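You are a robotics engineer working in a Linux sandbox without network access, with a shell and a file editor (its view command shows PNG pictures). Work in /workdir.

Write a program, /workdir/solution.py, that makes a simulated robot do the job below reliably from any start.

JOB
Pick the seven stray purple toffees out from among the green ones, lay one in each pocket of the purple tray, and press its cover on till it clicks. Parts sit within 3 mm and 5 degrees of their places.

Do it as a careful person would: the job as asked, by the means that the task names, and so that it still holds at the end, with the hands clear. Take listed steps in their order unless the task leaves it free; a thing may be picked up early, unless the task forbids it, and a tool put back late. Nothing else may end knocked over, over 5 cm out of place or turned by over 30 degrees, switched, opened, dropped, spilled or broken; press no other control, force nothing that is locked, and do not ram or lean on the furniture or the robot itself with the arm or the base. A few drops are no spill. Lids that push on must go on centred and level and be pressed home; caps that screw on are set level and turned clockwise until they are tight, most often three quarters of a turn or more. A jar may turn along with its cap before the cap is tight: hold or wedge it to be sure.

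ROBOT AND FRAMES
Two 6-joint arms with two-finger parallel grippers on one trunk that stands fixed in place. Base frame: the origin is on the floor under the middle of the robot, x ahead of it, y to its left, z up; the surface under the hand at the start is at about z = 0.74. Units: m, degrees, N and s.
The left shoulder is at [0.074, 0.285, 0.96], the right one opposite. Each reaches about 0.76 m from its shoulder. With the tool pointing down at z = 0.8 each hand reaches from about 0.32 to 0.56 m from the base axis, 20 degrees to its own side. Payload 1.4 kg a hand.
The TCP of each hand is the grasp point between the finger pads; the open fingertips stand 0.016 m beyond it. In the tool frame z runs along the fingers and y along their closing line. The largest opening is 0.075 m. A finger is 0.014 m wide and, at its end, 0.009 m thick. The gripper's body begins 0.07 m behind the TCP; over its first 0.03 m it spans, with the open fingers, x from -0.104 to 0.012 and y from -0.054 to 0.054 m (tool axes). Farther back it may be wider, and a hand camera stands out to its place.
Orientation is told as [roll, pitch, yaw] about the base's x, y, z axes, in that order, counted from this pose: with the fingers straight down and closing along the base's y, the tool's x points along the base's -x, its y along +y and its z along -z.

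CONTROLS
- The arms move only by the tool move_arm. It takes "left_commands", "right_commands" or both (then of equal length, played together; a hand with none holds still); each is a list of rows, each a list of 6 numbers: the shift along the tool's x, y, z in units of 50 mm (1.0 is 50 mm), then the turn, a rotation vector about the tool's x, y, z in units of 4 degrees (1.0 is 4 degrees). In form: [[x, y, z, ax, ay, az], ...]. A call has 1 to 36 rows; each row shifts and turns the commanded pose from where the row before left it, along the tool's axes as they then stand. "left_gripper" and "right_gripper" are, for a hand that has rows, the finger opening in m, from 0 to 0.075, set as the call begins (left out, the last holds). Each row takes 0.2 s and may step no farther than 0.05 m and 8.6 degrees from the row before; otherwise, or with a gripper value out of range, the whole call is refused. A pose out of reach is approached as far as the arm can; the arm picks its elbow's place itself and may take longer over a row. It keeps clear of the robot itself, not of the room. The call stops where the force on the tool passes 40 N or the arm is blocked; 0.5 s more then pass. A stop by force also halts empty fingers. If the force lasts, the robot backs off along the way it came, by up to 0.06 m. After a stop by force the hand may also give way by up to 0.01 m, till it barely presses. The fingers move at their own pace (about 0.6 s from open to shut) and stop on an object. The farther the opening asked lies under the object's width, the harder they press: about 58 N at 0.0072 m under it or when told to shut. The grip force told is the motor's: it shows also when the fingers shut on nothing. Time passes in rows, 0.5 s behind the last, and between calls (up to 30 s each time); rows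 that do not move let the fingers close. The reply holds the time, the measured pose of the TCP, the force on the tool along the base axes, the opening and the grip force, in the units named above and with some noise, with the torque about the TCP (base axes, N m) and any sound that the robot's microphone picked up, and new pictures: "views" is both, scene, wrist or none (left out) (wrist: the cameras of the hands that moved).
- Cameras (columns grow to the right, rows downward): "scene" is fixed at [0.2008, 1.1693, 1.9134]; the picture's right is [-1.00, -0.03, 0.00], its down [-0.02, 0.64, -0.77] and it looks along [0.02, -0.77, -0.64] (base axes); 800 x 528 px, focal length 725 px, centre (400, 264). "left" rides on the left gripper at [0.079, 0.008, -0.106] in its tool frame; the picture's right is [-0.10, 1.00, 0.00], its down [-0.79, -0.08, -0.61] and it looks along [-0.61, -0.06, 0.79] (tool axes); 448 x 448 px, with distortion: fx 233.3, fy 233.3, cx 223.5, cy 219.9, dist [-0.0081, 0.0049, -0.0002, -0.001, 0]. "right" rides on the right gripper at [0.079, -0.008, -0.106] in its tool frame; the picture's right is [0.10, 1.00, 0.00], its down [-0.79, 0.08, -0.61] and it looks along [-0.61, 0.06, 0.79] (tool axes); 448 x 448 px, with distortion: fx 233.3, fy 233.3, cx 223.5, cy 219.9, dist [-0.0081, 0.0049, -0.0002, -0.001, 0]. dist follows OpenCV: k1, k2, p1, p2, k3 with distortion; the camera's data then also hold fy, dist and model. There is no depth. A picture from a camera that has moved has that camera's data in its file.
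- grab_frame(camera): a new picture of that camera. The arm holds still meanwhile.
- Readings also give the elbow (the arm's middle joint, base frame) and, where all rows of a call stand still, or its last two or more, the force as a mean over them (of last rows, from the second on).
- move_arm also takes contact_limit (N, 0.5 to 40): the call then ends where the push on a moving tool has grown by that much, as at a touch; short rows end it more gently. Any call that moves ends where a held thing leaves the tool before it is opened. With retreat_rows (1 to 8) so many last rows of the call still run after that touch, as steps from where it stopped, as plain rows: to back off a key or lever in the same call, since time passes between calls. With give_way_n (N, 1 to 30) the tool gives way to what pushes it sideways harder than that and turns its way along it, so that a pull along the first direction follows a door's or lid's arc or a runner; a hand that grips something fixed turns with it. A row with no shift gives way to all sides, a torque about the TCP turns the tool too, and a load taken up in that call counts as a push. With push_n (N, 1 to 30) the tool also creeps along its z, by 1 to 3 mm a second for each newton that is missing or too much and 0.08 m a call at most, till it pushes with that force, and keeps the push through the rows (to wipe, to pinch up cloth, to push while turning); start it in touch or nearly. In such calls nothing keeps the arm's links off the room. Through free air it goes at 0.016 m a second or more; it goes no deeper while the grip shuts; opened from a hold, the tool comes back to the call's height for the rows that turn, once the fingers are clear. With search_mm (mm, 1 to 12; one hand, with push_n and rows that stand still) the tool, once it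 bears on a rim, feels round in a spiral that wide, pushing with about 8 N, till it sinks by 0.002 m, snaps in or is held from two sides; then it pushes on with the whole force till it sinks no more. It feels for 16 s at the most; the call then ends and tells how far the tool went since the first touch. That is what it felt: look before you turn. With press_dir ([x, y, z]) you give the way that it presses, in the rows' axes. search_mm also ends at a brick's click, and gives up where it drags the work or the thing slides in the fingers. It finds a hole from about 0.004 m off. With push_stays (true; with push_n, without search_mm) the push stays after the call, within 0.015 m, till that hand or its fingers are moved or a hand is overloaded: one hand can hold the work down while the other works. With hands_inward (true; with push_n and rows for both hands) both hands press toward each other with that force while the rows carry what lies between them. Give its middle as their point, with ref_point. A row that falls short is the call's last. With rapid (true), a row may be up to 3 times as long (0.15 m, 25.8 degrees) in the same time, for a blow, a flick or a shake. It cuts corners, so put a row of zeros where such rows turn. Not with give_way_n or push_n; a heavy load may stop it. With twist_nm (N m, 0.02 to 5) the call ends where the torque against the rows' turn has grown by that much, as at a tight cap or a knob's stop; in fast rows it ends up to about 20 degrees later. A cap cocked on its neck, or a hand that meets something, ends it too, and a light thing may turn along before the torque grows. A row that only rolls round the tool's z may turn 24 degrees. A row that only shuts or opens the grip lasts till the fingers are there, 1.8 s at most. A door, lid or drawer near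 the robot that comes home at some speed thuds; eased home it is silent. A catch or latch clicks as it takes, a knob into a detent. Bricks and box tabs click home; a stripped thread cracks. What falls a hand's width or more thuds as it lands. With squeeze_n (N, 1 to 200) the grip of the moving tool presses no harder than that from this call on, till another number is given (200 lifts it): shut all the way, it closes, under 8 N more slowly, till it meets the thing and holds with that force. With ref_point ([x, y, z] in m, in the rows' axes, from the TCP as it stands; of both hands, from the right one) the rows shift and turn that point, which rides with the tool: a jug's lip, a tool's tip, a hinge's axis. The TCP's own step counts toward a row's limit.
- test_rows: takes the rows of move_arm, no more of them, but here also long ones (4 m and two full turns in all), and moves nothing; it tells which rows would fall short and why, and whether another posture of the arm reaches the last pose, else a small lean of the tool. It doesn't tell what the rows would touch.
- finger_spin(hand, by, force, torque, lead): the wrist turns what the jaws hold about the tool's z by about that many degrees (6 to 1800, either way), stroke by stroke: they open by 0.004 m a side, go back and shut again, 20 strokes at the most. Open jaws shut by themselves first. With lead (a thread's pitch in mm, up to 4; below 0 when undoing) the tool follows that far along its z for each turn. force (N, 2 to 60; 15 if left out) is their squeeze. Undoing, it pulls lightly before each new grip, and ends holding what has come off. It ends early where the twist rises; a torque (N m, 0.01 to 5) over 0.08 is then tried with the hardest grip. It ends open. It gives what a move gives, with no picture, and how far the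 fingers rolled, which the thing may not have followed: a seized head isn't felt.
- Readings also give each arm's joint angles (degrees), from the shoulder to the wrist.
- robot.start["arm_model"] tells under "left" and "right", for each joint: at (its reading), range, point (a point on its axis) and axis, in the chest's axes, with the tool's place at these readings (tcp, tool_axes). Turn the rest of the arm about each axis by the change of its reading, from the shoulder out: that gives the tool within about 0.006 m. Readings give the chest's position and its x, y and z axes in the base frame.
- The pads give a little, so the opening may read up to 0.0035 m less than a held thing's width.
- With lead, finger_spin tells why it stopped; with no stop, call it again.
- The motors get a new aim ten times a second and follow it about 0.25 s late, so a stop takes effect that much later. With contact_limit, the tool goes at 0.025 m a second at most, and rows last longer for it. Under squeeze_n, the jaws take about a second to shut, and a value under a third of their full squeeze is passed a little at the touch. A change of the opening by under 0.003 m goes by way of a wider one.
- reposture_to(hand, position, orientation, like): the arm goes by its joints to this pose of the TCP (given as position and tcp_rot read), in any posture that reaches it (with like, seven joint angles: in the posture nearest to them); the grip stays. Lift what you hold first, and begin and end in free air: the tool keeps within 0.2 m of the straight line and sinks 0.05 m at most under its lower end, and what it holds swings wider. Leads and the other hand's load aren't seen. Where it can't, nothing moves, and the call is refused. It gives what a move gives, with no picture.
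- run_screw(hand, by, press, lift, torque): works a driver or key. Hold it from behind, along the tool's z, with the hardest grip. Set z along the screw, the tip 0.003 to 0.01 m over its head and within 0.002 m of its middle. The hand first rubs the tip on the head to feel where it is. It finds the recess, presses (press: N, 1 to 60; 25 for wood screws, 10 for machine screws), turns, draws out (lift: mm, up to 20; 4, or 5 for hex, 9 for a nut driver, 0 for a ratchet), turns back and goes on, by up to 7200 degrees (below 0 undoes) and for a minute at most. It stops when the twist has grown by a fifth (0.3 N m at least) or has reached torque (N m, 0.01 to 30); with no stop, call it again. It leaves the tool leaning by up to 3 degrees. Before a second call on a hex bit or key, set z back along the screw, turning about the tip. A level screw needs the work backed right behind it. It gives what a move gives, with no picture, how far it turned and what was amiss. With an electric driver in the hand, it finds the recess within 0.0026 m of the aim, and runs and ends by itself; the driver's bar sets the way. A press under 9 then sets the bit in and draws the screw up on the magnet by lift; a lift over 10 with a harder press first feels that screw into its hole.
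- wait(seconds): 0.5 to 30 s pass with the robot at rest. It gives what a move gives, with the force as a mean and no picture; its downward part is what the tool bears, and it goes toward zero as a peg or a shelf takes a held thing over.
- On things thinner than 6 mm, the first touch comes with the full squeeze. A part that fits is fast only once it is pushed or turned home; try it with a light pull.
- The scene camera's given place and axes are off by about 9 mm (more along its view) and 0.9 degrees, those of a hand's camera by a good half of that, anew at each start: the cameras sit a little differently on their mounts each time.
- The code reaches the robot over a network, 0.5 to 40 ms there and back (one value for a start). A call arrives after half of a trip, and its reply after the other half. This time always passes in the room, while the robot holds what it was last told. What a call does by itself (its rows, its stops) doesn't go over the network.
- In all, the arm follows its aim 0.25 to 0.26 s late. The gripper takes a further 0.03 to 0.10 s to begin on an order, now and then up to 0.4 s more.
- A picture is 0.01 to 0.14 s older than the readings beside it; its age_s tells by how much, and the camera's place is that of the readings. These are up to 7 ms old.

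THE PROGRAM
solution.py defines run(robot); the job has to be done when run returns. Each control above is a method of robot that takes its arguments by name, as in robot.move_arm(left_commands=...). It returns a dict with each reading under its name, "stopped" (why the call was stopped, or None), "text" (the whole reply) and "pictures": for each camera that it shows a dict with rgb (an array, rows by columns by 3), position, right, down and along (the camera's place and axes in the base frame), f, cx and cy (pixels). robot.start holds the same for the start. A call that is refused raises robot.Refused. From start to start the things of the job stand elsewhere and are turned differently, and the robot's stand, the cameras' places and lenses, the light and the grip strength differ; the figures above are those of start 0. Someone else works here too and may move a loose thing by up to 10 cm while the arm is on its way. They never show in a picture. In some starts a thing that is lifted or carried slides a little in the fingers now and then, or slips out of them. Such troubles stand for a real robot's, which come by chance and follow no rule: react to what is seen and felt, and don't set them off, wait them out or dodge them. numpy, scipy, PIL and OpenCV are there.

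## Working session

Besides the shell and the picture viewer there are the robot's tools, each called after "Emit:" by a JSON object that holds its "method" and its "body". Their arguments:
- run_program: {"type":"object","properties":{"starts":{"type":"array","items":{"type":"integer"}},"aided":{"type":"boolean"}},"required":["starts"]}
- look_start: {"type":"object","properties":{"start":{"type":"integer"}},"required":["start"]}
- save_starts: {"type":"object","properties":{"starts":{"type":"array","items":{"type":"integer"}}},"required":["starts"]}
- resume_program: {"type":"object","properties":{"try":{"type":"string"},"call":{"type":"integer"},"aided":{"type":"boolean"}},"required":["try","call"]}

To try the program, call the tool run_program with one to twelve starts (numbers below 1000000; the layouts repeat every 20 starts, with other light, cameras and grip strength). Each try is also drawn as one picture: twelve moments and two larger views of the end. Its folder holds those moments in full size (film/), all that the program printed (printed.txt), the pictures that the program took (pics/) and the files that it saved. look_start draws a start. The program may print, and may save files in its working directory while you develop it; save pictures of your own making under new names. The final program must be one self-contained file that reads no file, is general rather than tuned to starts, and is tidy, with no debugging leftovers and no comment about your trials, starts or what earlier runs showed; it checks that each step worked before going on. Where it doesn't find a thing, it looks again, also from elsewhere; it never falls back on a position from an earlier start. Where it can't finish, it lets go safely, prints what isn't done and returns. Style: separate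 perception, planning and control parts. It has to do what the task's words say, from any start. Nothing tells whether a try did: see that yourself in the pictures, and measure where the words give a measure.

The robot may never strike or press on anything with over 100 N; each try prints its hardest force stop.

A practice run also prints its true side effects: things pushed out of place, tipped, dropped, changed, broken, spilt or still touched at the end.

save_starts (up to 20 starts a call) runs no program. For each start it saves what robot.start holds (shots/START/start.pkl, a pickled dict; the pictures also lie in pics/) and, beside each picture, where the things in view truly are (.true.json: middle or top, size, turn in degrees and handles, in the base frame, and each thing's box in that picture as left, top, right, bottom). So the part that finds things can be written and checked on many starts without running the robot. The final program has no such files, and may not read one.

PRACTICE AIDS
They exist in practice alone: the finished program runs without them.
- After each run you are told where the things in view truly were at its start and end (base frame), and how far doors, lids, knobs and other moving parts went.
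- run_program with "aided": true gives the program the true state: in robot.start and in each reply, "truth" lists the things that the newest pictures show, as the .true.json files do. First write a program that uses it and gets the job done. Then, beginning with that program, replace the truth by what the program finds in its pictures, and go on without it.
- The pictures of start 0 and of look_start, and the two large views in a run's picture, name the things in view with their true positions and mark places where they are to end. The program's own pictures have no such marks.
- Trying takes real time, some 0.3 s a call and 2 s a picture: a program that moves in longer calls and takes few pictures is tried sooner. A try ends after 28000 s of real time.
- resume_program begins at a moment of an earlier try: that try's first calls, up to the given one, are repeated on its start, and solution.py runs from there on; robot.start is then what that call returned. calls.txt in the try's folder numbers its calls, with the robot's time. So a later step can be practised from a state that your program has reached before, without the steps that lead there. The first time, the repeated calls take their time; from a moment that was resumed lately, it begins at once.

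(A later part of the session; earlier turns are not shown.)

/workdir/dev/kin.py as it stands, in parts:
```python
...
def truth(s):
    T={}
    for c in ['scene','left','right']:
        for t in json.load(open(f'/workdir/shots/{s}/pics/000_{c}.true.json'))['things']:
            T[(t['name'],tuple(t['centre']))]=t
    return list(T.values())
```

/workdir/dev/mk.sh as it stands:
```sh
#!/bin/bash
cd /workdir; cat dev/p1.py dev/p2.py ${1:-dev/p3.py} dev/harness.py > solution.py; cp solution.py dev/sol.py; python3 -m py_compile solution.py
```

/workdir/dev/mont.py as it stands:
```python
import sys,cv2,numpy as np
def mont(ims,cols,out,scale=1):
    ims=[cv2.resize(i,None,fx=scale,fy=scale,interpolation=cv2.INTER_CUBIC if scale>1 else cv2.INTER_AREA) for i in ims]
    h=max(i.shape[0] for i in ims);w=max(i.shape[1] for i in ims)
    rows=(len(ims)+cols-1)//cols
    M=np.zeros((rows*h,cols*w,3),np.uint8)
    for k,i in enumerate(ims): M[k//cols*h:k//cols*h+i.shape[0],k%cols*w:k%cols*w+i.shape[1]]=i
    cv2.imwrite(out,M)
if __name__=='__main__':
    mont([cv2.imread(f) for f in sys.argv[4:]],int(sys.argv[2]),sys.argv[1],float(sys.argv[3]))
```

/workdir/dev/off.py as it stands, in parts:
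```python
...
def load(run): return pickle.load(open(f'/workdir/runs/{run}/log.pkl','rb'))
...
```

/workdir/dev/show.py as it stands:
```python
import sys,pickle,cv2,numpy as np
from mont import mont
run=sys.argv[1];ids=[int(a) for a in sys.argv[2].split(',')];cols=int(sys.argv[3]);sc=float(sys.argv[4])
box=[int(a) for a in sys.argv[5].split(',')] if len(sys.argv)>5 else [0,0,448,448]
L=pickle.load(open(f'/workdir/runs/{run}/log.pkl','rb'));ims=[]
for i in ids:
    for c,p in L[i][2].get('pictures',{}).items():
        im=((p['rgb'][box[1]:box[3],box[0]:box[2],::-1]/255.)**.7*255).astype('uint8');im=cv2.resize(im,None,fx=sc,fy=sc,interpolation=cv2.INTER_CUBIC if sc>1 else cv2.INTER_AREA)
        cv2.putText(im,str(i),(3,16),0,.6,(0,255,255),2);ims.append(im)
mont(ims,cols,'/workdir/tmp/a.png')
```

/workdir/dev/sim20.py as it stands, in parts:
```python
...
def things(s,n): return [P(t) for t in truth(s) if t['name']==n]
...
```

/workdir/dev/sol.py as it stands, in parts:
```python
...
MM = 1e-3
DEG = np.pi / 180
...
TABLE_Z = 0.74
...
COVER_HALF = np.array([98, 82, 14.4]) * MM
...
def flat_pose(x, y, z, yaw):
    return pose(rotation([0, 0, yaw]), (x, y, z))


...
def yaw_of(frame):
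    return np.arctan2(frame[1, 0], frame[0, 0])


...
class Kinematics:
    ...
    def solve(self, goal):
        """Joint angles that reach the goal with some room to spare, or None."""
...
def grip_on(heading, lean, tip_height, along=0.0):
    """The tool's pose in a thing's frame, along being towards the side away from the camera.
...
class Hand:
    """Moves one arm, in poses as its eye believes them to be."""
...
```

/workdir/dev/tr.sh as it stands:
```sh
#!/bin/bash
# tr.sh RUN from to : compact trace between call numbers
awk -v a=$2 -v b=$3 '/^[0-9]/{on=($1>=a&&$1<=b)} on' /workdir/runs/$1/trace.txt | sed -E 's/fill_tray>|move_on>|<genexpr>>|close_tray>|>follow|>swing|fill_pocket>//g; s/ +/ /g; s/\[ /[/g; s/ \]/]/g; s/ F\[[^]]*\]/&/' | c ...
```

```bash
cd /workdir && grep -n "press_cover_on" runs/021_start19/trace.txt | head -1; awk '/take_cover/{on=1} on' runs/021_start19/trace.txt | sed -E 's/persist>|>follow|>swing//g; s/ +/ /g' | cut -c1-190 | head -150
```

```text
907:476 576.8 persist>press_cover_on>swing r [0.2977, -0.285, 0.8457] [2.3, 7.4, -14.4] F[1.7, 1.0, -1.3] w0.0155 g42.9  
465 562.5 take_cover r [0.5096, -0.2781, 0.8304] [2.0, 10.9, -111.6] F[-0.9, -0.4, 0.6] w0.0338 g0.1 
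 # cover [ 509.03 -277.26 746.71] [ 1.39 -1.53] 157.81 0.69
 # steer [-2.36 -1.6 -8.44 1.11 -0.22 -0.25]
467 564.3 take_cover>steer>nudge r [0.5078, -0.2794, 0.8223] [2.0, 11.9, -112.1] F[1.0, 0.1, -0.2] w0.0338 g0.0 
 # cover [ 508.97 -277.47 747.04] [ 1.44 -1.65] 157.88 0.69
 # steer [-0.73 -0.55 -0.01 0.24 0.04 0.34]
469 566.3 take_cover>nudge r [0.507, -0.2812, 0.7937] [1.8, 12.1, -112.3] F[0.2, 1.0, 0.8] w0.0338 g0.1 
470 567.0 take_cover>nudge r [0.507, -0.2812, 0.7937] [1.8, 12.1, -112.3] F[1.0, 0.1, 0.3] w0.0338 g0.1 
 # cover [ 508.17 -278.28 747.29] [ 1.09 -1.61] 157.89 0.63
 # steer [-0.69 0.73 0.85 -0.37 -0.02 0.51]
472 570.2 take_cover>grip r [0.5066, -0.2807, 0.7932] [1.7, 12.4, -111.9] F[-1.6, 0.7, 0.6] w0.0155 g42.9 
 # cover [ 508.62 -278.55 747.04] [ 1.31 -1.53] 157.9 0.56
474 572.2 take_cover>rise r [0.5013, -0.2814, 0.8321] [0.5, 11.7, -112.2] F[-0.4, 0.0, -2.0] w0.0155 g42.7 
 # cover held 0.52 [ 0.36 -0.17 -1.37 0.36 -0.51 0.09] 0.6
476 576.8 press_cover_on r [0.2977, -0.285, 0.8457] [2.3, 7.4, -14.4] F[1.7, 1.0, -1.3] w0.0155 g42.9 
 # cover held 0.53 [-0.07 1.85 -0.91 1.52 0.26 -0.11] 0.68
 # level match_tray 1 [ 293.74 -283.85 740. ] -104.03 96 370 [-1.45 1.7 -1.94] True
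478 578.6 press_cover_on>go r [0.2977, -0.2855, 0.8227] [1.8, 8.2, -13.9] F[0.4, 0.5, -1.2] w0.0155 g42.8 
 # cover held 0.61 [-0.08 -0.01 0.32 -0.43 0.3 -0.1 ] 0.67
 # level match_tray 1 [ 293.58 -283.81 740. ] -104.14 87 370 [-1.4 1.63 -1.23] True
480 580.5 press_cover_on>nudge r [0.2939, -0.284, 0.8094] [1.6, 8.6, -13.6] F[0.2, 0.0, -0.6] w0.0155 g42.9 
 # cover held 0.53 [-0.11 0.03 0.43 -0.41 0.26 -0.15] 0.62
 # level match_tray 1 [ 294.01 -283.23 740. ] -104.09 91 370 [-1.27 1.53 -1.1 ] True
 # steer [ 0.76 0.42 -0.84 -0.2 0.36 -0.25]
482 583.0 press_cover_on>nudge r [0.2931, -0.2833, 0.802] [1.4, 9.2, -13.6] F[-1.2, -0.7, 2.0] w0.0155 g42.9 
483 583.7 press_cover_on>nudge r [0.2931, -0.2833, 0.802] [1.4, 9.2, -13.6] F[-1.3, -0.5, 2.1] w0.0155 g42.8 
 # cover held 0.53 [-0.21 0.06 0.44 -0.31 0.37 -0.12] 0.6
 # level match_tray 1 [ 293.91 -283.24 740. ] -104.23 92 370 [-1.06 1.45 -0.36] True
 # off [ 0.42 -2.4 9.09 -0.73 -2.4 8.29 0.41 -1.03 8.07 -0.74 -1.03 7.27]
485 585.7 press_cover_on>nudge r [0.2933, -0.2834, 0.8005] [1.4, 9.3, -13.5] F[-2.0, -0.7, 3.3] w0.0155 g43.0 
 # cover held 0.39 [-0.42 0.41 0.46 0.2 0.76 -0.12] 0.59
 # level match_tray 1 [ 294.08 -283.11 740. ] -104.06 78 370 [-1.08 1.37 0.02] True
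 # off [-0.07 -1.57 9.5 -0.65 -1.58 9.22 -0.11 -0.89 5.84 -0.68 -0.89 5.55]
487 587.7 press_cover_on>nudge r [0.2927, -0.283, 0.7982] [1.4, 9.5, -13.6] F[-1.0, 0.4, 5.0] w0.0156 g43.1 
 # cover held 0.31 [ 0.47 -0.65 1.32 1.12 -0.56 0.17] 0.62
 # level match_tray 1 [ 294.46 -282.71 740. ] -104.03 81 370 [-1.02 1.49 0.27] True
 # off [ 0.66 -3.47 6.69 0.04 -3.48 8.69 0.65 -2.7 4.9 0.03 -2.71 6.9 ]
489 589.8 press_cover_on>nudge r [0.2924, -0.2832, 0.7956] [1.3, 9.7, -13.6] F[-2.1, 0.0, 5.1] w0.0156 g43.5 
 # cover held 0.27 [-0.4 3.21 -1.07 3.03 0.38 0.12] 0.6
 # level match_tray 1 [ 294.54 -282.93 740. ] -104.28 90 370 [-0.89 2.05 1.41] True
 # off [ 0.93 -1.78 1.36 -0.67 -2.01 9.81 0.9 0.26 -1.25 -0.7 0.04 7.2 ]
491 591.9 press_cover_on>nudge r [0.2926, -0.2831, 0.7952] [1.4, 9.6, -13.6] F[-1.5, -0.8, 10.9] w0.0156 g42.9 
 # cover held 0.58 [-0.02 0.06 0.07 -0.01 0.03 -0.02] 0.58
 # level match_tray 1 [ 294.61 -282.64 740. ] -104.3 86 370 [-0.77 2.31 1.82] True
 # off [ 0.97 -1.77 1.84 -0.61 -1.97 9.78 0.94 0.27 -1.21 -0.64 0.07 6.73]
493 593.9 press_cover_on>nudge r [0.2925, -0.2828, 0.7942] [1.4, 9.8, -13.6] F[-1.3, -1.0, 12.4] w0.0156 g43.1 
 # cover held 0.54 [-0.04 0.34 0.14 0.25 0.12 -0.05] 0.59
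 # level match_tray 1 [ 294.47 -282.21 740. ] -104.29 84 370 [-0.68 2.41 2.5 ] True
 # off [ 1.02 -1.94 2.07 -0.5 -2.1 9.1 0.99 0.02 -1.16 -0.54 -0.13 5.86]
495 595.9 press_cover_on>nudge r [0.2924, -0.2827, 0.7938] [1.4, 9.8, -13.6] F[-1.9, -1.4, 15.8] w0.0156 g42.9 
 # cover held 0.56 [-0.02 0.36 0.09 0.43 0.03 0.01] 0.61
 # level match_tray 1 [ 294.42 -282.13 740. ] -104.3 84 370 [-0.64 2.44 2.92] True
 # off [ 1. -2.03 2.19 -0.53 -2.19 9.09 0.96 -0.06 -1.13 -0.57 -0.21 5.77]
497 597.9 press_cover_on>nudge r [0.2926, -0.283, 0.7937] [1.4, 9.9, -13.6] F[-1.7, -1.8, 18.1] w0.0156 g43.4 
 # cover held 0.59 [ 0.01 0.37 0.1 0.45 0.01 -0.01] 0.59
 # level match_tray 1 [ 294.63 -282.36 740. ] -104.31 83 370 [-0.6 2.4 3.03] True
 # off [ 1.03 -2.1 2.4 -0.52 -2.25 9.09 0.99 -0.11 -1.09 -0.56 -0.25 5.59]
499 599.9 press_cover_on>nudge r [0.2926, -0.283, 0.7934] [1.4, 9.9, -13.6] F[-3.3, -1.8, 21.4] w0.0156 g43.2 
500 600.9 press_cover_on>rise r [0.2914, -0.2826, 0.7964] [1.3, 10.2, -13.6] F[-2.0, -0.6, 1.0] w0.0156 g42.6 
502 602.5 rise r [0.2932, -0.2821, 0.8303] [1.4, 9.6, -13.7] F[0.3, -0.6, -2.9] w0.0156 g42.8 
505 605.4 locate_tray>look_at r [0.34, -0.2814, 0.9215] [0.8, 11.8, 4.4] F[-1.2, 0.1, -0.8] w0.0155 g42.9 
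 # level match_tray 1 [ 292.97 -283.57 740. ] -104.11 115 370 [-1.38 1.72 -0.37] True
507 608.2 press_cover_on r [0.2966, -0.2849, 0.8469] [0.5, 12.7, -13.5] F[2.4, -0.3, -2.0] w0.0155 g43.2 
 # cover held 0.58 [ 0.15 0.36 -0.32 0.42 -0.28 0.07] 0.65
 # level match_tray 1 [ 293.94 -284.59 740. ] -104.45 120 370 [-1.47 1.56 -1.13] True
509 610.3 press_cover_on>go r [0.298, -0.2863, 0.8198] [0.8, 12.4, -13.9] F[0.3, 0.7, -1.7] w0.0155 g42.7 
 # cover held 0.56 [ 0.03 0.34 -0.01 -0.08 -0. -0.07] 0.62
 # level match_tray 1 [ 293.53 -284.68 740. ] -104.46 86 370 [-1.58 1.62 -0.68] True
511 612.4 press_cover_on>nudge r [0.2941, -0.2858, 0.8096] [0.6, 13.3, -14.5] F[-0.6, 0.8, -0.9] w0.0155 g42.6 
 # cover held 0.54 [ 0.02 0.25 -0.17 -0.25 -0.02 -0.09] 0.6
 # level match_tray 1 [ 293.88 -284.38 740. ] -104.41 117 370 [-1.49 1.54 -0.67] True
 # steer [ 0.99 1.06 -2.2 0.35 -0.05 0.12]
513 614.2 press_cover_on>steer>nudge r [0.2949, -0.2843, 0.8065] [1.0, 13.5, -14.5] F[-0.2, -0.2, -0.8] w0.0155 g42.8 
514 614.9 press_cover_on>steer>nudge r [0.2949, -0.2842, 0.8065] [1.0, 13.5, -14.5] F[-0.1, -0.2, -1.2] w0.0155 g43.0 
 # cover held 0.54 [ 0.12 0.38 0.13 0.06 -0.1 -0.14] 0.58
 # level match_tray 1 [ 294.31 -284.01 740. ] -104.34 105 370 [-1.5 1.5 -0.55] True
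 # steer [ 0.63 -0.16 0.78 -0.06 -0.1 0.3 ]
516 616.8 press_cover_on>steer>nudge r [0.2949, -0.2847, 0.8065] [1.0, 13.5, -14.5] F[-0.3, 0.5, -2.6] w0.0155 g43.1 
 # cover held 0.55 [ 0.13 0.38 0.1 0.09 -0.12 -0.13] 0.58
 # level match_tray 1 [ 294.31 -284.49 740. ] -104.37 102 370 [-1.5 1.5 -0.53] True
 # steer [ 0.63 -0.15 0.76 -0.07 -0.1 0.26]
518 619.1 press_cover_on>nudge r [0.297, -0.2846, 0.797] [1.1, 13.2, -14.2] F[0.6, -0.6, -1.4] w0.0155 g42.9 
 # cover held 0.53 [ 0.16 0.36 0.07 -0.01 -0.13 -0.14] 0.59
 # level match_tray 1 [ 294.85 -283.51 740. ] -104.21 75 370 [-1.01 1.59 0.24] True
 # off [-0.19 1.28 5.59 0.22 1.28 5.42 -0.2 0.79 3.6 0.21 0.79 3.43]
520 620.9 press_cover_on>nudge r [0.2965, -0.2844, 0.7938] [1.1, 13.5, -14.2] F[-0.2, -0.5, 0.5] w0.0155 g42.8 
 # cover held 0.55 [ 0.03 0.16 -0.38 -0.53 -0.12 -0.09] 0.62
 # level match_tray 1 [ 294.73 -283.3 740. ] -104.27 80 370 [-1.28 1.55 0.65] True
 # off [0.2 0.68 2.63 0.44 0.68 1.96 0.19 0.38 1.49 0.44 0.38 0.82]
522 622.9 press_cover_on>nudge r [0.2964, -0.2842, 0.7934] [1.1, 13.5, -14.2] F[-0.5, -0.9, 1.7] w0.0155 g43.2 
 # cover held 0.55 [ 0.14 0.36 0.07 -0.04 -0.16 -0.15] 0.62
 # level match_tray 1 [ 294.8 -283.56 740. ] -104.13 86 370 [-1.33 1.67 1.28] True
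 # off [-0.34 0.56 2.85 0.3 0.55 1.9 -0.34 -0.22 2.02 0.3 -0.22 1.07]
524 624.7 press_cover_on>nudge r [0.2964, -0.2835, 0.7928] [1.2, 13.6, -14.2] F[0.1, -0.8, 3.7] w0.0155 g43.1 
 # cover held 0.54 [ 0.15 0.37 0.04 0.02 -0.17 -0.15] 0.62
 # level match_tray 1 [ 294.94 -283.16 740. ] -104.01 82 370 [-1.43 1.71 1.68] True
 # off [-0.8 0.53 2.79 0.28 0.52 1.53 -0.81 -0.76 1.99 0.27 -0.77 0.73]
526 626.5 press_cover_on>nudge r [0.2966, -0.2835, 0.7921] [1.2, 13.5, -14.1] F[-0.4, -1.0, 7.3] w0.0155 g42.9 
 # cover held 0.54 [-0.02 0.12 -0.55 -0.7 -0.06 -0.11] 0.64
 # level match_tray 1 [ 294.99 -283.3 740. ] -104.09 73 370 [-1.43 1.77 1.86] True
 # off [-0.7 0.37 2.17 -0.13 0.37 1.05 -0.71 -0.31 1.44 -0.14 -0.32 0.32]
527 627.7 press_cover_on>nudge r [0.297, -0.2845, 0.7904] [1.4, 13.5, -14.0] F[-1.1, -2.0, 8.7] w0.0156 g43.1 [('heard', 'snap')]
528 628.5 press_cover_on>nudge r [0.2968, -0.2845, 0.7905] [1.4, 13.5, -14.0] F[-0.1, -0.5, 8.8] w0.0156 g43.2 
 # cover held 0.46 [-0.07 0.62 0.18 0.48 0.12 -0.21] 0.59
 # level match_tray 1 [ 294.55 -283.75 740. ] -104.22 60 370 [-1.38 1.63 1.15] True
 # off [-0.68 1.88 -0.08 -0.01 1.88 0.46 -0.69 1.09 -2.24 -0.02 1.09 -1.7 ]
530 630.3 press_cover_on>nudge r [0.2972, -0.2844, 0.79] [1.4, 13.4, -13.9] F[-0.6, -1.5, 10.8] w0.0156 g43.0 
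531 631.0 press_cover_on>rise r [0.2965, -0.2846, 0.7918] [1.3, 13.6, -14.0] F[-1.2, -0.8, -0.9] w0.0156 g42.7 
533 633.1 press_cover_on>release>grip r [0.2964, -0.285, 0.7917] [1.4, 13.7, -14.1] F[0.5, -0.2, 0.0] w0.0225 g0.0 
535 635.2 press_cover_on>release>rise r [0.2928, -0.2846, 0.8547] [1.2, 14.3, -14.1] F[0.5, 0.1, -2.7] w0.0225 g0.1 
538 638.3 look_at r [0.3228, -0.2837, 0.8964] [1.6, 8.6, 4.2] F[0.6, -0.5, -0.3] w0.0038 g0.0 
 # cover [ 352.15 -221.84 741.15] [0.22 1.7 ] 80.44 0.14
 # cover [ 320. -361.59 735.32] [ 3.94 -2.17] 95.34 0.09
 # cover [ 295.27 -282.56 743.31] [ 0.62 -1.66] 75.72 0.65
```

```bash
cd /workdir && for s in 17 10 19 9; do echo "== $s"; awk '/^[0-9]/{l=$0} /# slipped/{print substr(l,1,150); print; getline; print}' runs/021_start$s/trace.txt | sed -E 's/persist>|>follow|>swing|move_on>|fill_pocket>|<genexpr>>//g'; done; grep -n -B6 -A3 "False" runs/021_start17/trace.txt | sed -n '12,40p' | cut -c1-170
```

```text
== 17
256 312.8 put_in_pocket r [0.2977, -0.262, 0.8263] [2.4, -14.1, -6.3] F[1.2, 0.1, 0.6] w0.0302 g16.1  
   # slipped [ 5.75 -5.62  0.  ] 0.89
   # refit [-0.01  1.17 -2.24 -1.66  0.05  0.06] 0.83 True
391 496.8 put_in_pocket r [0.2932, -0.2154, 0.8273] [-0.4, 8.0, -6.6] F[0.8, 1.0, -0.4] w0.0302 g16.0  
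   # slipped [-3.75 -7.5   1.25] 0.9
   # refit [ 0.12 -1.03 -4.02  3.61  0.04 -0.09] 0.86 True
== 10
568 711.4 put_in_pocket r [0.2463, -0.3013, 0.8292] [-0.3, 13.1, -2.0] F[1.3, 0.2, -0.5] w0.0302 g16.0  
   # slipped [-0.25 -0.38 -5.  ] 0.89
   # refit [-0.08 -0.02  0.25  1.44  0.06 -0.14] 0.83 True
570 713.9 put_in_pocket>go r [0.2336, -0.2997, 0.7942] [-0.4, 11.4, -1.9] F[0.7, 0.1, -0.1] w0.0302 g16.3  
   # slipped [ 1.25  2.25 -3.75] 0.89
   # refit [-0.05  0.37  0.61  0.61  0.03  0.04] 0.81 False
== 19
122 145.8 put_in_pocket r [0.2837, -0.216, 0.8282] [2.4, -8.7, -13.7] F[1.1, 1.0, -0.5] w0.0302 g17.9  
   # slipped [ 0.5  -0.75 -5.  ] 0.93
   # refit [-0.07 -0.19 -1.49 -4.24  0.08 -0.04] 0.83 False
== 9
103 128.4 put_in_pocket>go r [0.3137, -0.2825, 0.7904] [1.6, -7.7, -5.2] F[0.0, -1.0, 0.8] w0.0303 g19.4  
   # slipped [ 1.   -0.75  0.  ] 0.9
   # refit [-0.1   0.39 -1.31  1.59  0.07 -0.09] 0.92 True
424 552.0 put_in_pocket r [0.2463, -0.2968, 0.8292] [1.8, 10.3, -4.7] F[0.5, -0.5, 0.1] w0.0303 g19.2  
   # slipped [ 0.25  0.38 -3.75] 0.86
   # refit [-0.04  0.67  0.99  0.17  0.04  0.15] 0.75 False
81-   # seated [ -6. -12.   0.] 0.0
82-   # POCKETS [0, 1, 2, 3, 5, 6] [] [4]
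83-72 84.4 persist>draw_tray_out>inspect_tray>look_at>swing r [0.357, -0.1949, 0.871] [1.0, 21.9, 19.1] F[-0.9, -0.4, 0.0] w0.0029 g0.0  
84-   # level match_tray 1 [ 263.9  -252.82  740.  ] -96.09 272 370 [-0.5 -1.6 -8.3] True
85-   # POCKETS [0, 1, 2, 3, 4, 5, 6] [] []
86-   # toffees []
87:   # tray draw 55.97 False
88-74 87.3 persist>survey>locate_bin>look_at>swing r [0.2957, -0.0078, 0.9185] [0.9, 2.1, 51.1] F[1.4, 0.9, -0.8] w0.0029 g0.0  
89-   # bin score 38.04
90-   # toffees [([287, -82, 747], 1.0), ([201, -29, 752], 0.94), ([288, 56, 752], 0.94), ([212, 116, 757], 0.97), ([385, -6, 748], 0.92), ([307, 156, 751], 0.89)]
--
165-122 149.1 persist>move_on>fill_pocket>pick>rise r [0.2349, -0.0499, 0.8397] [2.2, 16.1, 77.2] F[-0.1, -0.1, -0.4] w0.0303 g16.4  
166-123 150.4 persist>move_on>fill_pocket>pick>rise r [0.2344, -0.0492, 0.8411] [2.3, 16.0, 77.2] F[0.9, 2.0, -0.6] w0.0303 g15.9  
167-124 151.2 persist>move_on>fill_pocket>pick>rise r [0.2347, -0.0494, 0.8411] [2.2, 16.0, 77.2] F[0.6, 0.3, -0.6] w0.0303 g16.1  
168-   # held 0.97 0.84 0.81
169-126 155.0 persist>move_on>fill_pocket>put_in_pocket>swing r [0.2366, -0.227, 0.8304] [0.6, 17.5, -6.4] F[-2.0, 0.4, 0.0] w0.0303 g16.5  
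170-   # held 0.89 0.75 0.8
171:   # level match_tray 1 [ 269.55 -253.02  740.  ] -96.15 92 370 [-1.78 -3.1  -8.03] False
172-127 155.9 persist>move_on>fill_pocket>rise r [0.2353, -0.227, 0.8383] [0.7, 17.3, -6.2] F[2.6, -0.4, -1.6] w0.0303 g16.0  
173-131 159.9 persist>move_on>fill_pocket>locate_tray>look_at>swing r [0.3018, -0.2417, 0.915] [2.3, 16.6, 13.6] F[2.4, 0.8, -0.3] w0.0303 g16.3  
174-   # level match_tray 1 [ 269.26 -255.75  740.  ] -95.94 321 370 [-0.79 -2.39 -5.62] True
--
645-   # grip [-0.07 15.13 10.97] planned [-0.   14.13 10.06]
646-382 485.3 persist>move_on><genexpr>>fill_pocket>pick>rise r [0.2317, 0.0891, 0.8372] [2.1, 6.1, 81.1] F[-0.1, -0.7, -0.9] w0.0302 g16.3  
647-383 486.1 persist>move_on><genexpr>>fill_pocket>pick>rise r [0.2317, 0.0892, 0.8372] [2.1, 6.1, 81.1] F[-0.1, -0.6, -1.0] w0.0302 g16.1  
648-   # held 0.95 0.84 0.86
649-385 490.0 persist>move_on><genexpr>>fill_pocket>put_in_pocket>swing r [0.255, -0.1875, 0.831] [0.6, 7.8, -6.2] F[0.9, 0.3, -0.2] w0.0302 g15.8  
650-   # held 0.9 0.75 0.87
651:   # level match_tray 1 [ 286.14 -262.71  740.  ] -96.38 69 370 [-2.11 -2.03 -5.12] False
```

```bash
cd /workdir && dev/tr.sh 021_start17 248 266 150; dev/tr.sh 021_start17 380 402 150; cd dev; python3 show.py 021_start17 252,254,256,258,381,383,385,391 4 2.2 130,110,330,310
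```

```text
248 303.3 persist>pick>grip r [0.3928, 0.1062, 0.7679] [3.1, -17.5, 97.7] F[8.0, 8.5, 0.8] w0.0302 g16.1 
249 304.0 persist>pick>grip r [0.3922, 0.1057, 0.7688] [3.3, -17.4, 97.6] F[-0.5, -0.4, 0.3] w0.0302 g16.2 
250 304.7 persist>pick>grip r [0.3929, 0.1049, 0.7685] [3.3, -17.3, 97.6] F[-0.5, -1.0, 0.3] w0.0302 g15.6 
251 305.5 persist>pick>grip r [0.3929, 0.1049, 0.7685] [3.3, -17.3, 97.6] F[-1.3, 0.1, 0.2] w0.0302 g15.9 
 # toffee [392.13 108.48 753.88] 8.56 0.92
 # grip [0.16 -3.8 9.66] planned [-0. -2.76 10.89]
253 307.6 persist>pick>rise r [0.393, 0.1043, 0.8322] [3.5, -17.1, 97.6] F[0.8, 1.2, 0.0] w0.0302 g15.9 
 # held 0.94 0.85 0.87
255 312.1 persist>put_in_pocket r [0.2977, -0.262, 0.8263] [2.4, -14.1, -6.3] F[0.0, 1.1, -0.3] w0.0302 g16.0 
256 312.8 persist>put_in_pocket r [0.2977, -0.262, 0.8263] [2.4, -14.1, -6.3] F[1.2, 0.1, 0.6] w0.0302 g16.1 
 # held 0.65 0.82 0.47
 # slipped [5.75 -5.62 0.] 0.89
 # refit [-0.01 1.17 -2.24 -1.66 0.05 0.06] 0.83 True
 # level match_tray 1 [271.59 -255.35 740.] -95.69 192 370 [-2.65 -1.7 0.5] True
258 315.6 persist>put_in_pocket>go r [0.3017, -0.2587, 0.7887] [2.2, -16.0, -6.2] F[-1.0, 0.4, 0.4] w0.0302 g15.1 
 # held 0.94 0.86 0.88
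 # level match_tray 1 [270.54 -253.95 740.] -95.31 160 370 [-2.78 -1.66 0.48] True
 # steer [-0.52 1.75 -9.51 -0.28 -0.19 0.16]
260 317.4 persist>put_in_pocket>steer>nudge r [0.3009, -0.2572, 0.7795] [1.8, -16.4, -5.9] F[-0.4, 0.1, 0.3] w0.0302 g16.2 
 # held 0.93 0.85 0.88
 # level match_tray 1 [270.11 -254.11 740.] -95.36 147 370 [-2.74 -1.65 0.67] True
 # steer [-0.16 0.07 -0.51 0.1 0.16 -0.08]
 # held 0.93 0.85 0.88
 # level match_tray 1 [270.1 -254.1 740.] -95.36 147 370 [-2.73 -1.65 0.67] True
 # steer [-0.16 0.07 -8.51 0.09 0.16 -0.08]
262 319.2 persist>put_in_pocket>steer>nudge r [0.3012, -0.2568, 0.7709] [1.9, -16.4, -5.9] F[0.7, 0.0, 0.3] w0.0302 g16.9 
 # held 0.93 0.85 0.89
 # level match_tray 1 [270.19 -253.98 740.] -95.28 141 370 [-2.81 -1.67 0.57] True
 # steer [-0.37 -0.16 0.2 0.07 0.2 -0.03]
 # misfit [-0.19 0.4 5.54] way -0.0 lean 18.56 tips 1.77
264 321.3 persist>put_in_pocket>grip r [0.3005, -0.2569, 0.77] [2.0, -16.1, -6.1] F[0.3, 0.3, 0.2] w0.0364 g0.1 
 # level match_tray 1 [270.34 -254.49 740.] -95.37 138 370 [-2.79 -1.7 0.42] True
 # RELEASED 5
 # seated [-0.5 0.75 1.5] 0.83
 # OFFSET 5 [-0.5 0.75 1.5]
265 323.3 persist>put_in_pocket>rise r [0.299, -0.2574, 0.8304] [2.0, -16.0, -6.1] F[1.1, 0.7, -1.4] w0.0364 g0.1 
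 # NEXT [316.09 156.59 752.05] 168.31 0
380 483.2 persist>pick>grip r [0.2309, 0.0895, 0.7751] [2.1, 5.9, 81.0] F[-0.4, -0.1, -0.2] w0.0302 g16.0 
 # toffee [233.25 104.46 754.51] 171.02 0.86
 # grip [-0.07 15.13 10.97] planned [-0. 14.13 10.06]
382 485.3 persist>pick>rise r [0.2317, 0.0891, 0.8372] [2.1, 6.1, 81.1] F[-0.1, -0.7, -0.9] w0.0302 g16.3 
383 486.1 persist>pick>rise r [0.2317, 0.0892, 0.8372] [2.1, 6.1, 81.1] F[-0.1, -0.6, -1.0] w0.0302 g16.1 
 # held 0.95 0.84 0.86
385 490.0 persist>put_in_pocket r [0.255, -0.1875, 0.831] [0.6, 7.8, -6.2] F[0.9, 0.3, -0.2] w0.0302 g15.8 
 # held 0.9 0.75 0.87
 # level match_tray 1 [286.14 -262.71 740.] -96.38 69 370 [-2.11 -2.03 -5.12] False
386 490.8 persist>rise r [0.2545, -0.188, 0.8388] [0.7, 7.7, -6.2] F[-1.5, 0.1, -0.6] w0.0302 g16.3 
389 493.6 persist>locate_tray>look_at r [0.314, -0.2494, 0.9172] [2.7, 16.1, 11.5] F[-0.7, -0.7, -0.7] w0.0302 g15.9 
 # level match_tray 1 [269.52 -254.79 740.] -96.19 199 370 [-0.44 -2.35 -5.66] True
391 496.8 persist>put_in_pocket r [0.2932, -0.2154, 0.8273] [-0.4, 8.0, -6.6] F[0.8, 1.0, -0.4] w0.0302 g16.0 
 # held 0.78 0.58 0.81
 # slipped [-3.75 -7.5 1.25] 0.9
 # refit [0.12 -1.03 -4.02 3.61 0.04 -0.09] 0.86 True
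 # level match_tray 1 [267.18 -255.15 740.] -95.94 169 370 [-1.39 -2.21 -4.25] True
393 499.5 persist>put_in_pocket>go r [0.2909, -0.213, 0.7906] [0.6, 4.1, -6.2] F[-0.2, 0.6, 0.4] w0.0302 g16.1 
 # held 0.94 0.91 0.77
 # level match_tray 1 [266.8 -255.25 740.] -95.83 141 370 [-1.78 -2.09 -3.59] True
 # steer [-0.71 -0.43 -8.76 -0.06 0.18 0.26]
395 501.3 persist>put_in_pocket>steer>nudge r [0.2899, -0.2133, 0.7825] [0.4, 4.2, -6.0] F[-0.2, -0.3, 0.5] w0.0302 g15.8 
 # held 0.95 0.91 0.77
 # level match_tray 1 [266.57 -255.55 740.] -95.87 141 370 [-1.71 -2.14 -3.55] True
 # steer [0.09 -0.44 -0.71 0.04 0.08 0.01]
 # held 0.95 0.91 0.77
 # level match_tray 1 [266.58 -255.54 740.] -95.87 141 370 [-1.7 -2.15 -3.54] True
 # steer [0.09 -0.44 -8.71 0.04 0.09 0.01]
397 503.1 persist>put_in_pocket>steer>nudge r [0.2893, -0.2135, 0.7734] [0.4, 4.1, -6.0] F[-0.1, -0.1, 0.7] w0.0302 g16.3 
 # held 0.94 0.91 0.78
 # level match_tray 1 [266.7 -255.56 740.] -95.97 126 370 [-1.66 -2.05 -3.47] True
 # steer [0.89 -0.3 0.32 0.04 0.08 -0.09]
 # misfit [0.22 0.9 1.82] way 180.0 lean -1.61 tips 1.68
399 505.3 persist>put_in_pocket>grip r [0.2884, -0.2143, 0.7722] [0.5, 4.6, -6.1] F[-0.9, 0.9, 0.1] w0.0363 g0.1 
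 # level match_tray 1 [266.54 -256.33 740.] -96.12 123 370 [-1.68 -2.09 -3.58] True
 # RELEASED 4
 # seated [0.25 -1.5 0.] 0.92
 # OFFSET 4 [0.25 -1.5 0.]
400 507.1 persist>put_in_pocket>rise r [0.2876, -0.2156, 0.8311] [0.4, 4.7, -6.1] F[1.7, 1.6, -1.8] w0.0363 g0.1 
 # NEXT [318.18 141.52 752.05] 168.01 1
```

View /workdir/tmp/a.png

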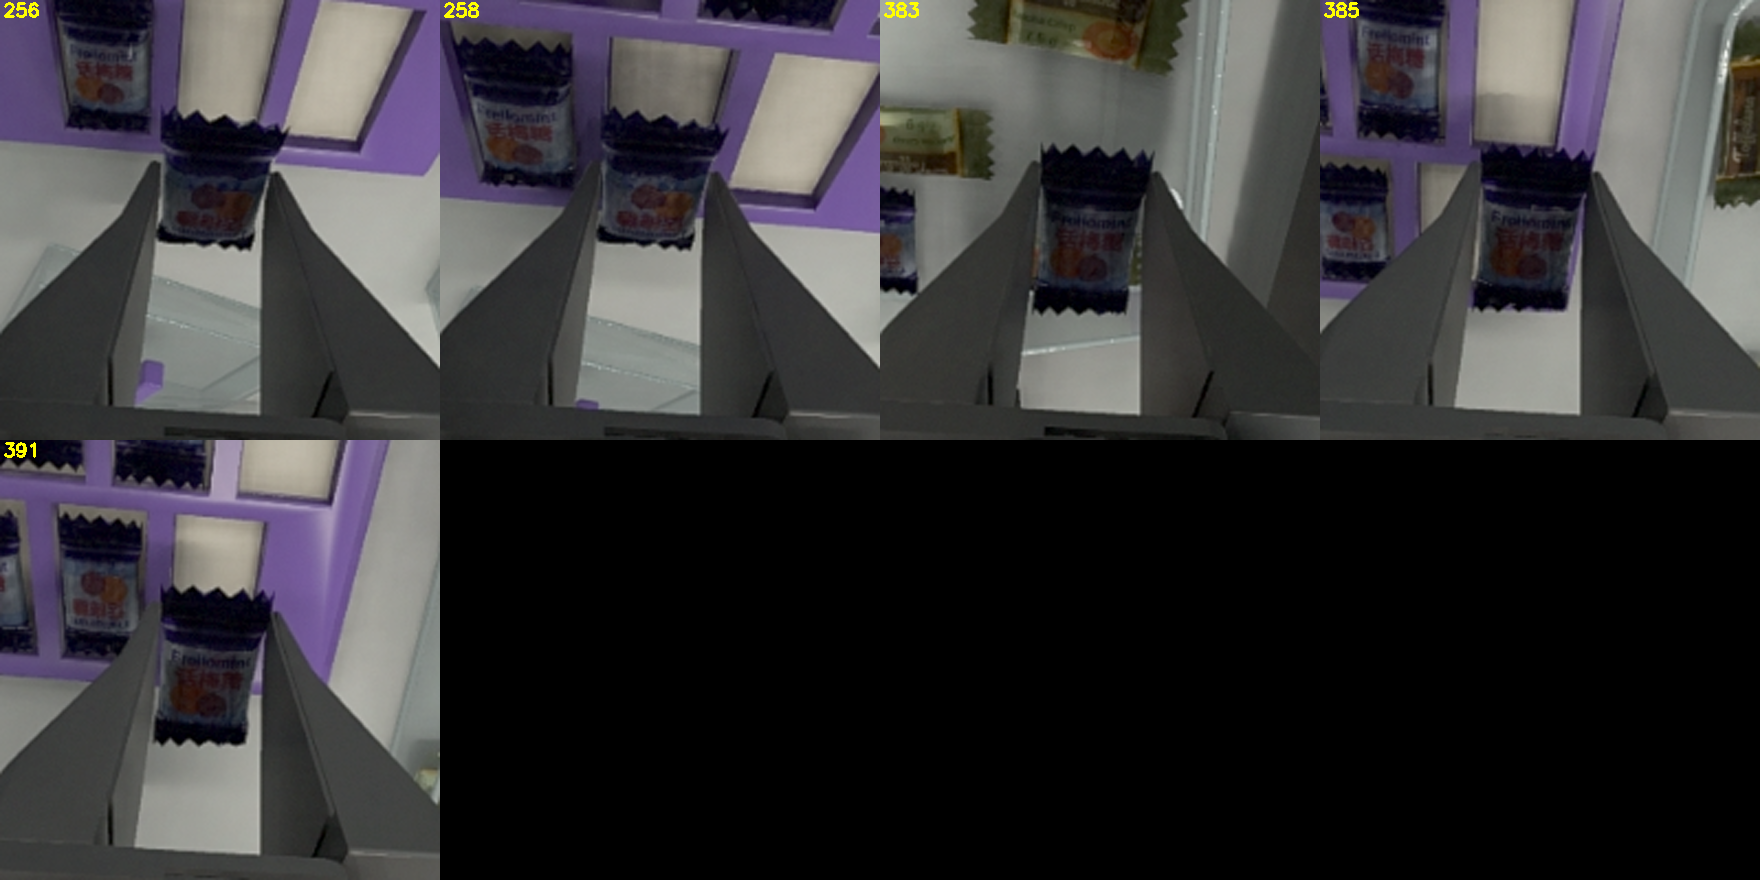

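```bash
cd /workdir/dev && ./mk.sh && cat kin.py | head -40 && cat sim20.py && cat > an33.py <<'EOF'
from off import *
import kin
class R:
    def __init__(s,st): s.start=st
for s in range(20):
    t=kin.truth(s)
    print(s,[(k,v) for k,v in t.items() if 'cover' in k or 'tray' in k] if isinstance(t,dict) else [(x['name'],x.get('middle'),x.get('turn')) for x in t if 'cover' in x['name'] or 'tray' in x['name']])
EOF
python3 an33.py | cut -c1-260
```

```text
import numpy as np, json, pickle
from scipy.spatial.transform import Rotation as Rot
R0=np.diag([-1.,1,-1])
def rotv(v): return Rot.from_rotvec(v).as_matrix()
def rpy(a): return Rot.from_euler('xyz',a,degrees=True).as_matrix()@R0
def T_of(R,p):
    T=np.eye(4);T[:3,:3]=R;T[:3,3]=p;return T
def inv(T):
    return T_of(T[:3,:3].T,-T[:3,:3].T@T[:3,3])
class Arm:
    def __init__(s,start,hand):
        m=start['arm_model'][hand]; k=[0,1,3,4,5,6]
        s.at=np.radians(np.array(m['at'])[k]); s.rng=np.radians(np.array(m['range'])[k])
        c=np.array(start['chest position'])
        s.pt=np.array(m['point'])[k]+c; s.ax=np.array(m['axis'])[k]; s.ax/=np.linalg.norm(s.ax,axis=1)[:,None]
        R=np.array(m['tool_axes']).T; u,_,v=np.linalg.svd(R)
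        s.T0=T_of(u@v,np.array(m['tcp'])+c)
    def fk(s,q,jac=False):
        T=np.eye(4);P=[];A=[]
        for i in range(6):
            P.append(T[:3,:3]@s.pt[i]+T[:3,3]);A.append(T[:3,:3]@s.ax[i])
            R=rotv(s.ax[i]*(q[i]-s.at[i])); T=T@T_of(R,s.pt[i]-R@s.pt[i])
        T=T@s.T0
        if not jac: return T
        P=np.array(P);A=np.array(A)
        return T,np.vstack([np.cross(A,T[:3,3]-P).T,A.T]),P,A
    def ik(s,G,q=None):
        q=s.at.copy() if q is None else q.copy()
        for it in range(60):
            T,J,_,_=s.fk(q,True)
            e=np.r_[G[:3,3]-T[:3,3],0.2*Rot.from_matrix(G[:3,:3]@T[:3,:3].T).as_rotvec()]
            J=J.copy();J[3:]*=0.2
            if np.linalg.norm(e)<1e-4: break
            d=np.linalg.solve(J.T@J+1e-5*np.eye(6),J.T@e); d*=min(1,0.4/np.abs(d).max())
            q=np.clip(q+d,s.rng[:,0],s.rng[:,1])
        return q,np.linalg.norm(e)
def tool_R(yaw,lean=0):
    return rotv([0,0,np.radians(yaw)])@rotv([0,-np.radians(lean),0])@R0
def truth(s):
    T={}
import sys,time; sys.path.insert(0,'/workdir/dev')
from off import *
from kin import truth
sol.dbg=lambda *a:None
def P(t): return flat_pose(*t['centre'],np.radians(t['yaw']))
def bin_of(s):
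    b=[t for t in truth(s) if 'bin' in t['name']]
    return flat_pose(*b[0]['centre'][:2],TABLE_Z,np.radians(b[0]['yaw'])) if b else None
def things(s,n): return [P(t) for t in truth(s) if t['name']==n]
ref=[s for s in range(20) if bin_of(s) is not None]
def cluster(name):
    C=[]
    for s in ref:
        for t in things(s,name):
            t=inverse(bin_of(s))@t
            for c in C:
                if apart(c[0],t)<22*MM: c.append(t);break
            else: C.append([t])
    return [flat_pose(*np.mean([t[:3,3] for t in c],0),np.angle(np.mean([np.exp(2j*yaw_of(t)) for t in c]))/2) for c in C]
PU,GR=cluster('purple toffee'),cluster('green toffee')
GH=np.array([t['size'] for t in truth(0) if t['name']=='green toffee'][0])[:2]/2
def fitbin(s):
    b=bin_of(s)
    if b is not None: return b
    pts=np.array([t[:3,3] for t in things(s,'purple toffee')]); best=None
    for yaw in np.arange(-115,-65,.5)*DEG:
        b=flat_pose(0,0,TABLE_Z,yaw); q=transform(b,[p[:3,3] for p in PU]); b=shifted(b,*(pts.mean(0)-q.mean(0))[:2]); q=transform(b,[p[:3,3] for p in PU])
        e=np.linalg.norm(pts[:,None,:2]-q[None,:,:2],axis=2).min(1).sum()
        if best is None or e<best[0]: best=(e,b)
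    return best[1]
class FakeEye:
    def __init__(s,boxes): s.boxes=boxes; s.view=type('v',(),{'soft':np.zeros((2,2,3))})
    def camera(s): return pose(pos=(0.3,0,1.))
    def from_above(s,im,centre,reach,z,cell):
        span=np.arange(-round(reach/cell),round(reach/cell)+1)*cell; places=np.dstack(np.meshgrid(centre[0]+span,centre[1]+span)); b=np.ones(places.shape[:2])
        for f,h in s.boxes: b[beyond(f,h,with_z(places))<1*MM]=0
        b[places[...,0]<.16]=0
        return b,places
def desc(m): return f"{m.cost:.0f}(l{np.arcsin(-m.grip.tool[2,0])/DEG:.0f} t{rotvec(m.grip.tool[:3,:3].T@m.grip.entry[:3,:3])[0]/DEG:.0f} w{m.grip.opening/MM:.0f})"
def simulate(s):
    st=pickle.load(open(f'/workdir/shots/{s}/start.pkl','rb')); rob=type('R',(),{'start':st})
    R,Lh=Hand(rob,'right'),Hand(rob,'left'); B=fitbin(s)
    flat=lambda t:flat_pose(*t[:2,3],TABLE_Z,yaw_of(t))
    tray,cover=flat(things(s,'tasting tray')[0]),flat(things(s,'tray cover')[0])
    lying=lambda t:flat_pose(*t[:2,3],LYING_Z-TABLE_Z,yaw_of(t))
    pur=[lying(inverse(B)@t) for t in things(s,'purple toffee')]; gr=[inverse(B)@t for t in things(s,'green toffee')]
    gr+=[g for g in GR if all(apart(g,o)>25*MM for o in gr)]
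    out=[]; empty=set(range(7))
    def pockets():
        poses=sorted((tray@SEATS[n] for n in empty),key=lambda p:p[0,3]); return [(80*(p[0,3]-poses[0][0,3]),p) for p in poses]
    pk=[p for _,p in pockets()]
    if pk[0][0,3]<=PLATE_X+57*MM:
        d=plan_tray_draw(R,tray,pk,cover,min(PLATE_X+70*MM-pk[0][0,3],LONGEST_DRAW))
        if d: tray=shifted(tray,*d.shift)
        out.append(f"tray+{0 if not d else np.linalg.norm(d.shift)/MM:.0f}->{pockets()[0][1][0,3]/MM:.0f}")
    hid=[(B@t)[0,3] for t in pur if (B@t)[0,3]<PLATE_X+65*MM and not any(can_grip(h,shifted(B@t,x=-4*MM)) for h in (R,Lh))]
    if hid:
        for h in (R,Lh):
            d=plan_bin_draw(h,B,cover,min(PLATE_X+70*MM-min(hid),LONGEST_DRAW))
            if d: B=shifted(B,*d.shift); break
        out.append(f"bin {min(hid)/MM:.0f} {h.side[0]}+{0 if not d else np.linalg.norm(d.shift)/MM:.0f}")
    loose=[[t,0,'?ABCDEFG'[1+int(np.argmin([apart(t,p) for p in ORDER]))]] for t in pur]
    def sur(c,r,t=None): return Surroundings(FakeEye([(B@g,GH) for g in gr]+[(B@o[0],TOFFEE_HALF[:2]) for o in loose]),B,tray,c,r,t)
    for it in range(25):
        if not loose: break
        loose.sort(key=lambda o:(o[1],R.arm.distance((B@o[0])[:3,3]))); o=loose[0]; t=B@o[0]; turn=o[1]; o[1]+=1
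        seen=sur(t[:3,3],.11,t); grips=ranked_grips(t,seen)
        def direct(most):
            m=can_grip(R,t) and plan_move(R,t,grips,pockets())
            if m and m.cost<=most:
                empty.remove(min(empty,key=lambda n:apart(tray@SEATS[n],m.place))); loose.pop(0); out.append(o[2]+desc(m)); return True
        def relay(h,most):
            if not can_grip(h,t): return
            w=sur(transform(B,(.02,0,.012)),.17); pl=clear_places(w,R,B,pockets())
            m=pl and plan_move(h,t,grips,[(c,B@p) for c,p in pl],lambda tool:w.room(finger_points(tool,RELEASE_OPENING))>-MM and w.clears_stand(body_points(tool,RELEASE_OPENING)))
            if m and m.cost<=2*most: o[0],o[1]=inverse(B)@m.place,0; out.append(o[2]+'>'+h.side[0].upper()+desc(m)); return True
        def slide(h):
            d=presses_on(h,t) and plan_slide(h,seen,(R,Lh),np.inf if turn%3==0 else grip_cost(t,seen,(R,Lh)))
            if d: o[0]=inverse(B)@shifted(t,*d.shift); out.append(f"{o[2]}~{h.side[0]}{d.shift/MM}"); return True
        g=lambda m:[partial(direct,m),partial(relay,Lh,m),partial(relay,R,m)]; sl=[partial(slide,R),partial(slide,Lh)]
        if turn==0: direct(16)
        elif not any(f() for f in (sl+g(60) if turn%3==0 else g(24)+sl+g(60))): out.append(o[2]+'!NONE')
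    cg=plan_cover_grip(R,cover,tray)
    print(s,' '.join(out),'| cover',cg and (round(np.arcsin(-cg.tool[2,0])/DEG),cg.opening),'LEFT' if loose else '',flush=True)
ORDER=[min(PU,key=lambda p:np.linalg.norm(p[:2,3]-q)) for q in ((-.07,.07),(.04,.09),(-.12,0),(-.02,0),(.11,0),(-.08,-.08),(.07,-.08))]
if __name__=='__main__':
    if len(sys.argv)<2:
        print([(p[:2,3]/MM).round().tolist() for p in ORDER],len(PU),len(GR),GH)
    for s in (map(int,sys.argv[1:]) if len(sys.argv)>1 else range(20)):
        t=time.time(); simulate(s)
0 [('tasting tray', None, None), ('tray cover', None, None)]
1 [('tasting tray', None, None), ('tray cover', None, None)]
2 [('tasting tray', None, None), ('tray cover', None, None)]
3 [('tasting tray', None, None), ('tray cover', None, None)]
4 [('tasting tray', None, None), ('tray cover', None, None)]
5 [('tasting tray', None, None), ('tray cover', None, None)]
6 [('tasting tray', None, None), ('tray cover', None, None)]
7 [('tasting tray', None, None), ('tray cover', None, None)]
8 [('tasting tray', None, None), ('tray cover', None, None)]
9 [('tasting tray', None, None), ('tray cover', None, None)]
10 [('tasting tray', None, None), ('tray cover', None, None)]
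11 [('tasting tray', None, None), ('tray cover', None, None)]
12 [('tasting tray', None, None), ('tray cover', None, None)]
13 [('tasting tray', None, None), ('tray cover', None, None)]
14 [('tasting tray', None, None), ('tray cover', None, None)]
15 [('tasting tray', None, None), ('tray cover', None, None)]
16 [('tasting tray', None, None), ('tray cover', None, None)]
17 [('tasting tray', None, None), ('tray cover', None, None)]
18 [('tasting tray', None, None), ('tray cover', None, None)]
19 [('tasting tray', None, None), ('tray cover', None, None)]
```

```bash
cd /workdir/dev && cat > an33.py <<'EOF'
from sim20 import *
for s in range(20):
    c,t=things(s,'tray cover')[0],things(s,'tasting tray')[0]
    print(s,(c[:2,3]/MM).round(),round(yaw_of(c)/DEG),'d',round(np.hypot(c[0,3]-.06,c[1,3]+.3)/MM),(t[:2,3]/MM).round(),round(yaw_of(t)/DEG))
st=pickle.load(open('/workdir/shots/0/start.pkl','rb')); R=Hand(type('R',(),{'start':st}),'right'); print(R.arm.points[0], R.arm.limits/DEG)
for heading in (0,45,90,110):
  for lean in (-8,0,10,20,30,40):
    row=[]
    for lim in (25,36,45):
        R.arm.limits[2,0]=lim*DEG
        ok=[x for x in np.arange(.4,.72,.005) if all(R.arm.solve(flat_pose(x,-.3,TABLE_Z+dz,0)@grip_on(heading*DEG,lean*DEG,2*COVER_HALF[2]+4*MM)) is not None for dz in (0,.04))]
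        row.append(round(max(ok)/MM) if ok else None)
    print(heading,lean,row)
EOF
python3 an33.py; awk '/locate_cover|take_cover/{on=1} on' ../runs/021_start2/trace.txt | grep -a "cover \[" | tail -60 | awk 'NR%6==0' | cut -c1-100
```

```text
0 [ 484. -272.] -82 d 425 [ 266. -291.] -78
1 [ 461. -261.] -79 d 403 [ 253. -243.] -88
2 [ 507. -297.] 129 d 447 [ 268. -294.] -89
3 [ 511. -360.] 128 d 455 [ 241. -348.] -88
4 [ 501. -298.] -143 d 441 [ 242. -272.] -97
5 [ 538. -272.] -20 d 479 [ 242. -296.] -79
6 [ 464. -334.] 172 d 405 [ 239. -283.] -95
7 [ 602. -401.] -100 d 551 [ 335. -530.] -64
8 [ 513. -289.] 28 d 453 [ 250. -301.] -80
9 [ 504. -283.] -58 d 444 [ 238. -232.] -94
10 [ 527. -282.] 6 d 467 [ 230. -278.] -94
11 [ 498. -560.] 108 d 509 [ 277. -496.] -90
12 [ 576. -266.] 177 d 517 [ 283. -283.] -97
13 [ 506. -282.] -42 d 446 [ 246. -289.] -77
14 [ 518. -296.] 40 d 458 [ 267. -292.] -79
15 [ 551. -258.] -154 d 493 [ 287. -291.] -88
16 [ 443. -309.] -98 d 383 [ 240. -270.] -88
17 [ 459. -303.] -114 d 399 [ 236. -256.] -91
18 [ 505. -257.] -12 d 447 [ 261. -305.] -97
19 [ 500. -277.] 157 d 441 [ 256. -275.] -104
[ 0.06 -0.3   0.92] [[-145.  170.]
 [ -85.  115.]
 [  25.  172.]
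 [ -85.   85.]
 [   5.  175.]
 [-115.  115.]]
0 -8 [495, 495, 485]
0 0 [535, 530, 520]
0 10 [580, 570, 560]
0 20 [625, 615, 605]
0 30 [670, 660, 650]
0 40 [710, 705, 695]
45 -8 [520, 515, 505]
45 0 [550, 540, 530]
45 10 [580, 570, 560]
45 20 [610, 605, 595]
45 30 [640, 635, 625]
45 40 [670, 665, 655]
90 -8 [575, 570, 560]
90 0 [580, 570, 560]
90 10 [580, 570, 560]
90 20 [575, 570, 560]
90 30 [570, 565, 555]
90 40 [560, 560, 550]
110 -8 [605, 595, 585]
110 0 [595, 585, 575]
110 10 [575, 570, 560]
110 20 [555, 555, 545]
110 30 [None, None, None]
110 40 [None, None, None]
   # cover [ 562.53 -242.63  747.06] [1.79 0.03] 126.73 0.85
   # cover [ 565.12 -252.61  746.59] [ 1.87 -0.52] 125.9 0.8
   # cover [ 286.39 -225.28  743.9 ] [-0.49 -2.13] 81.11 0.16
```

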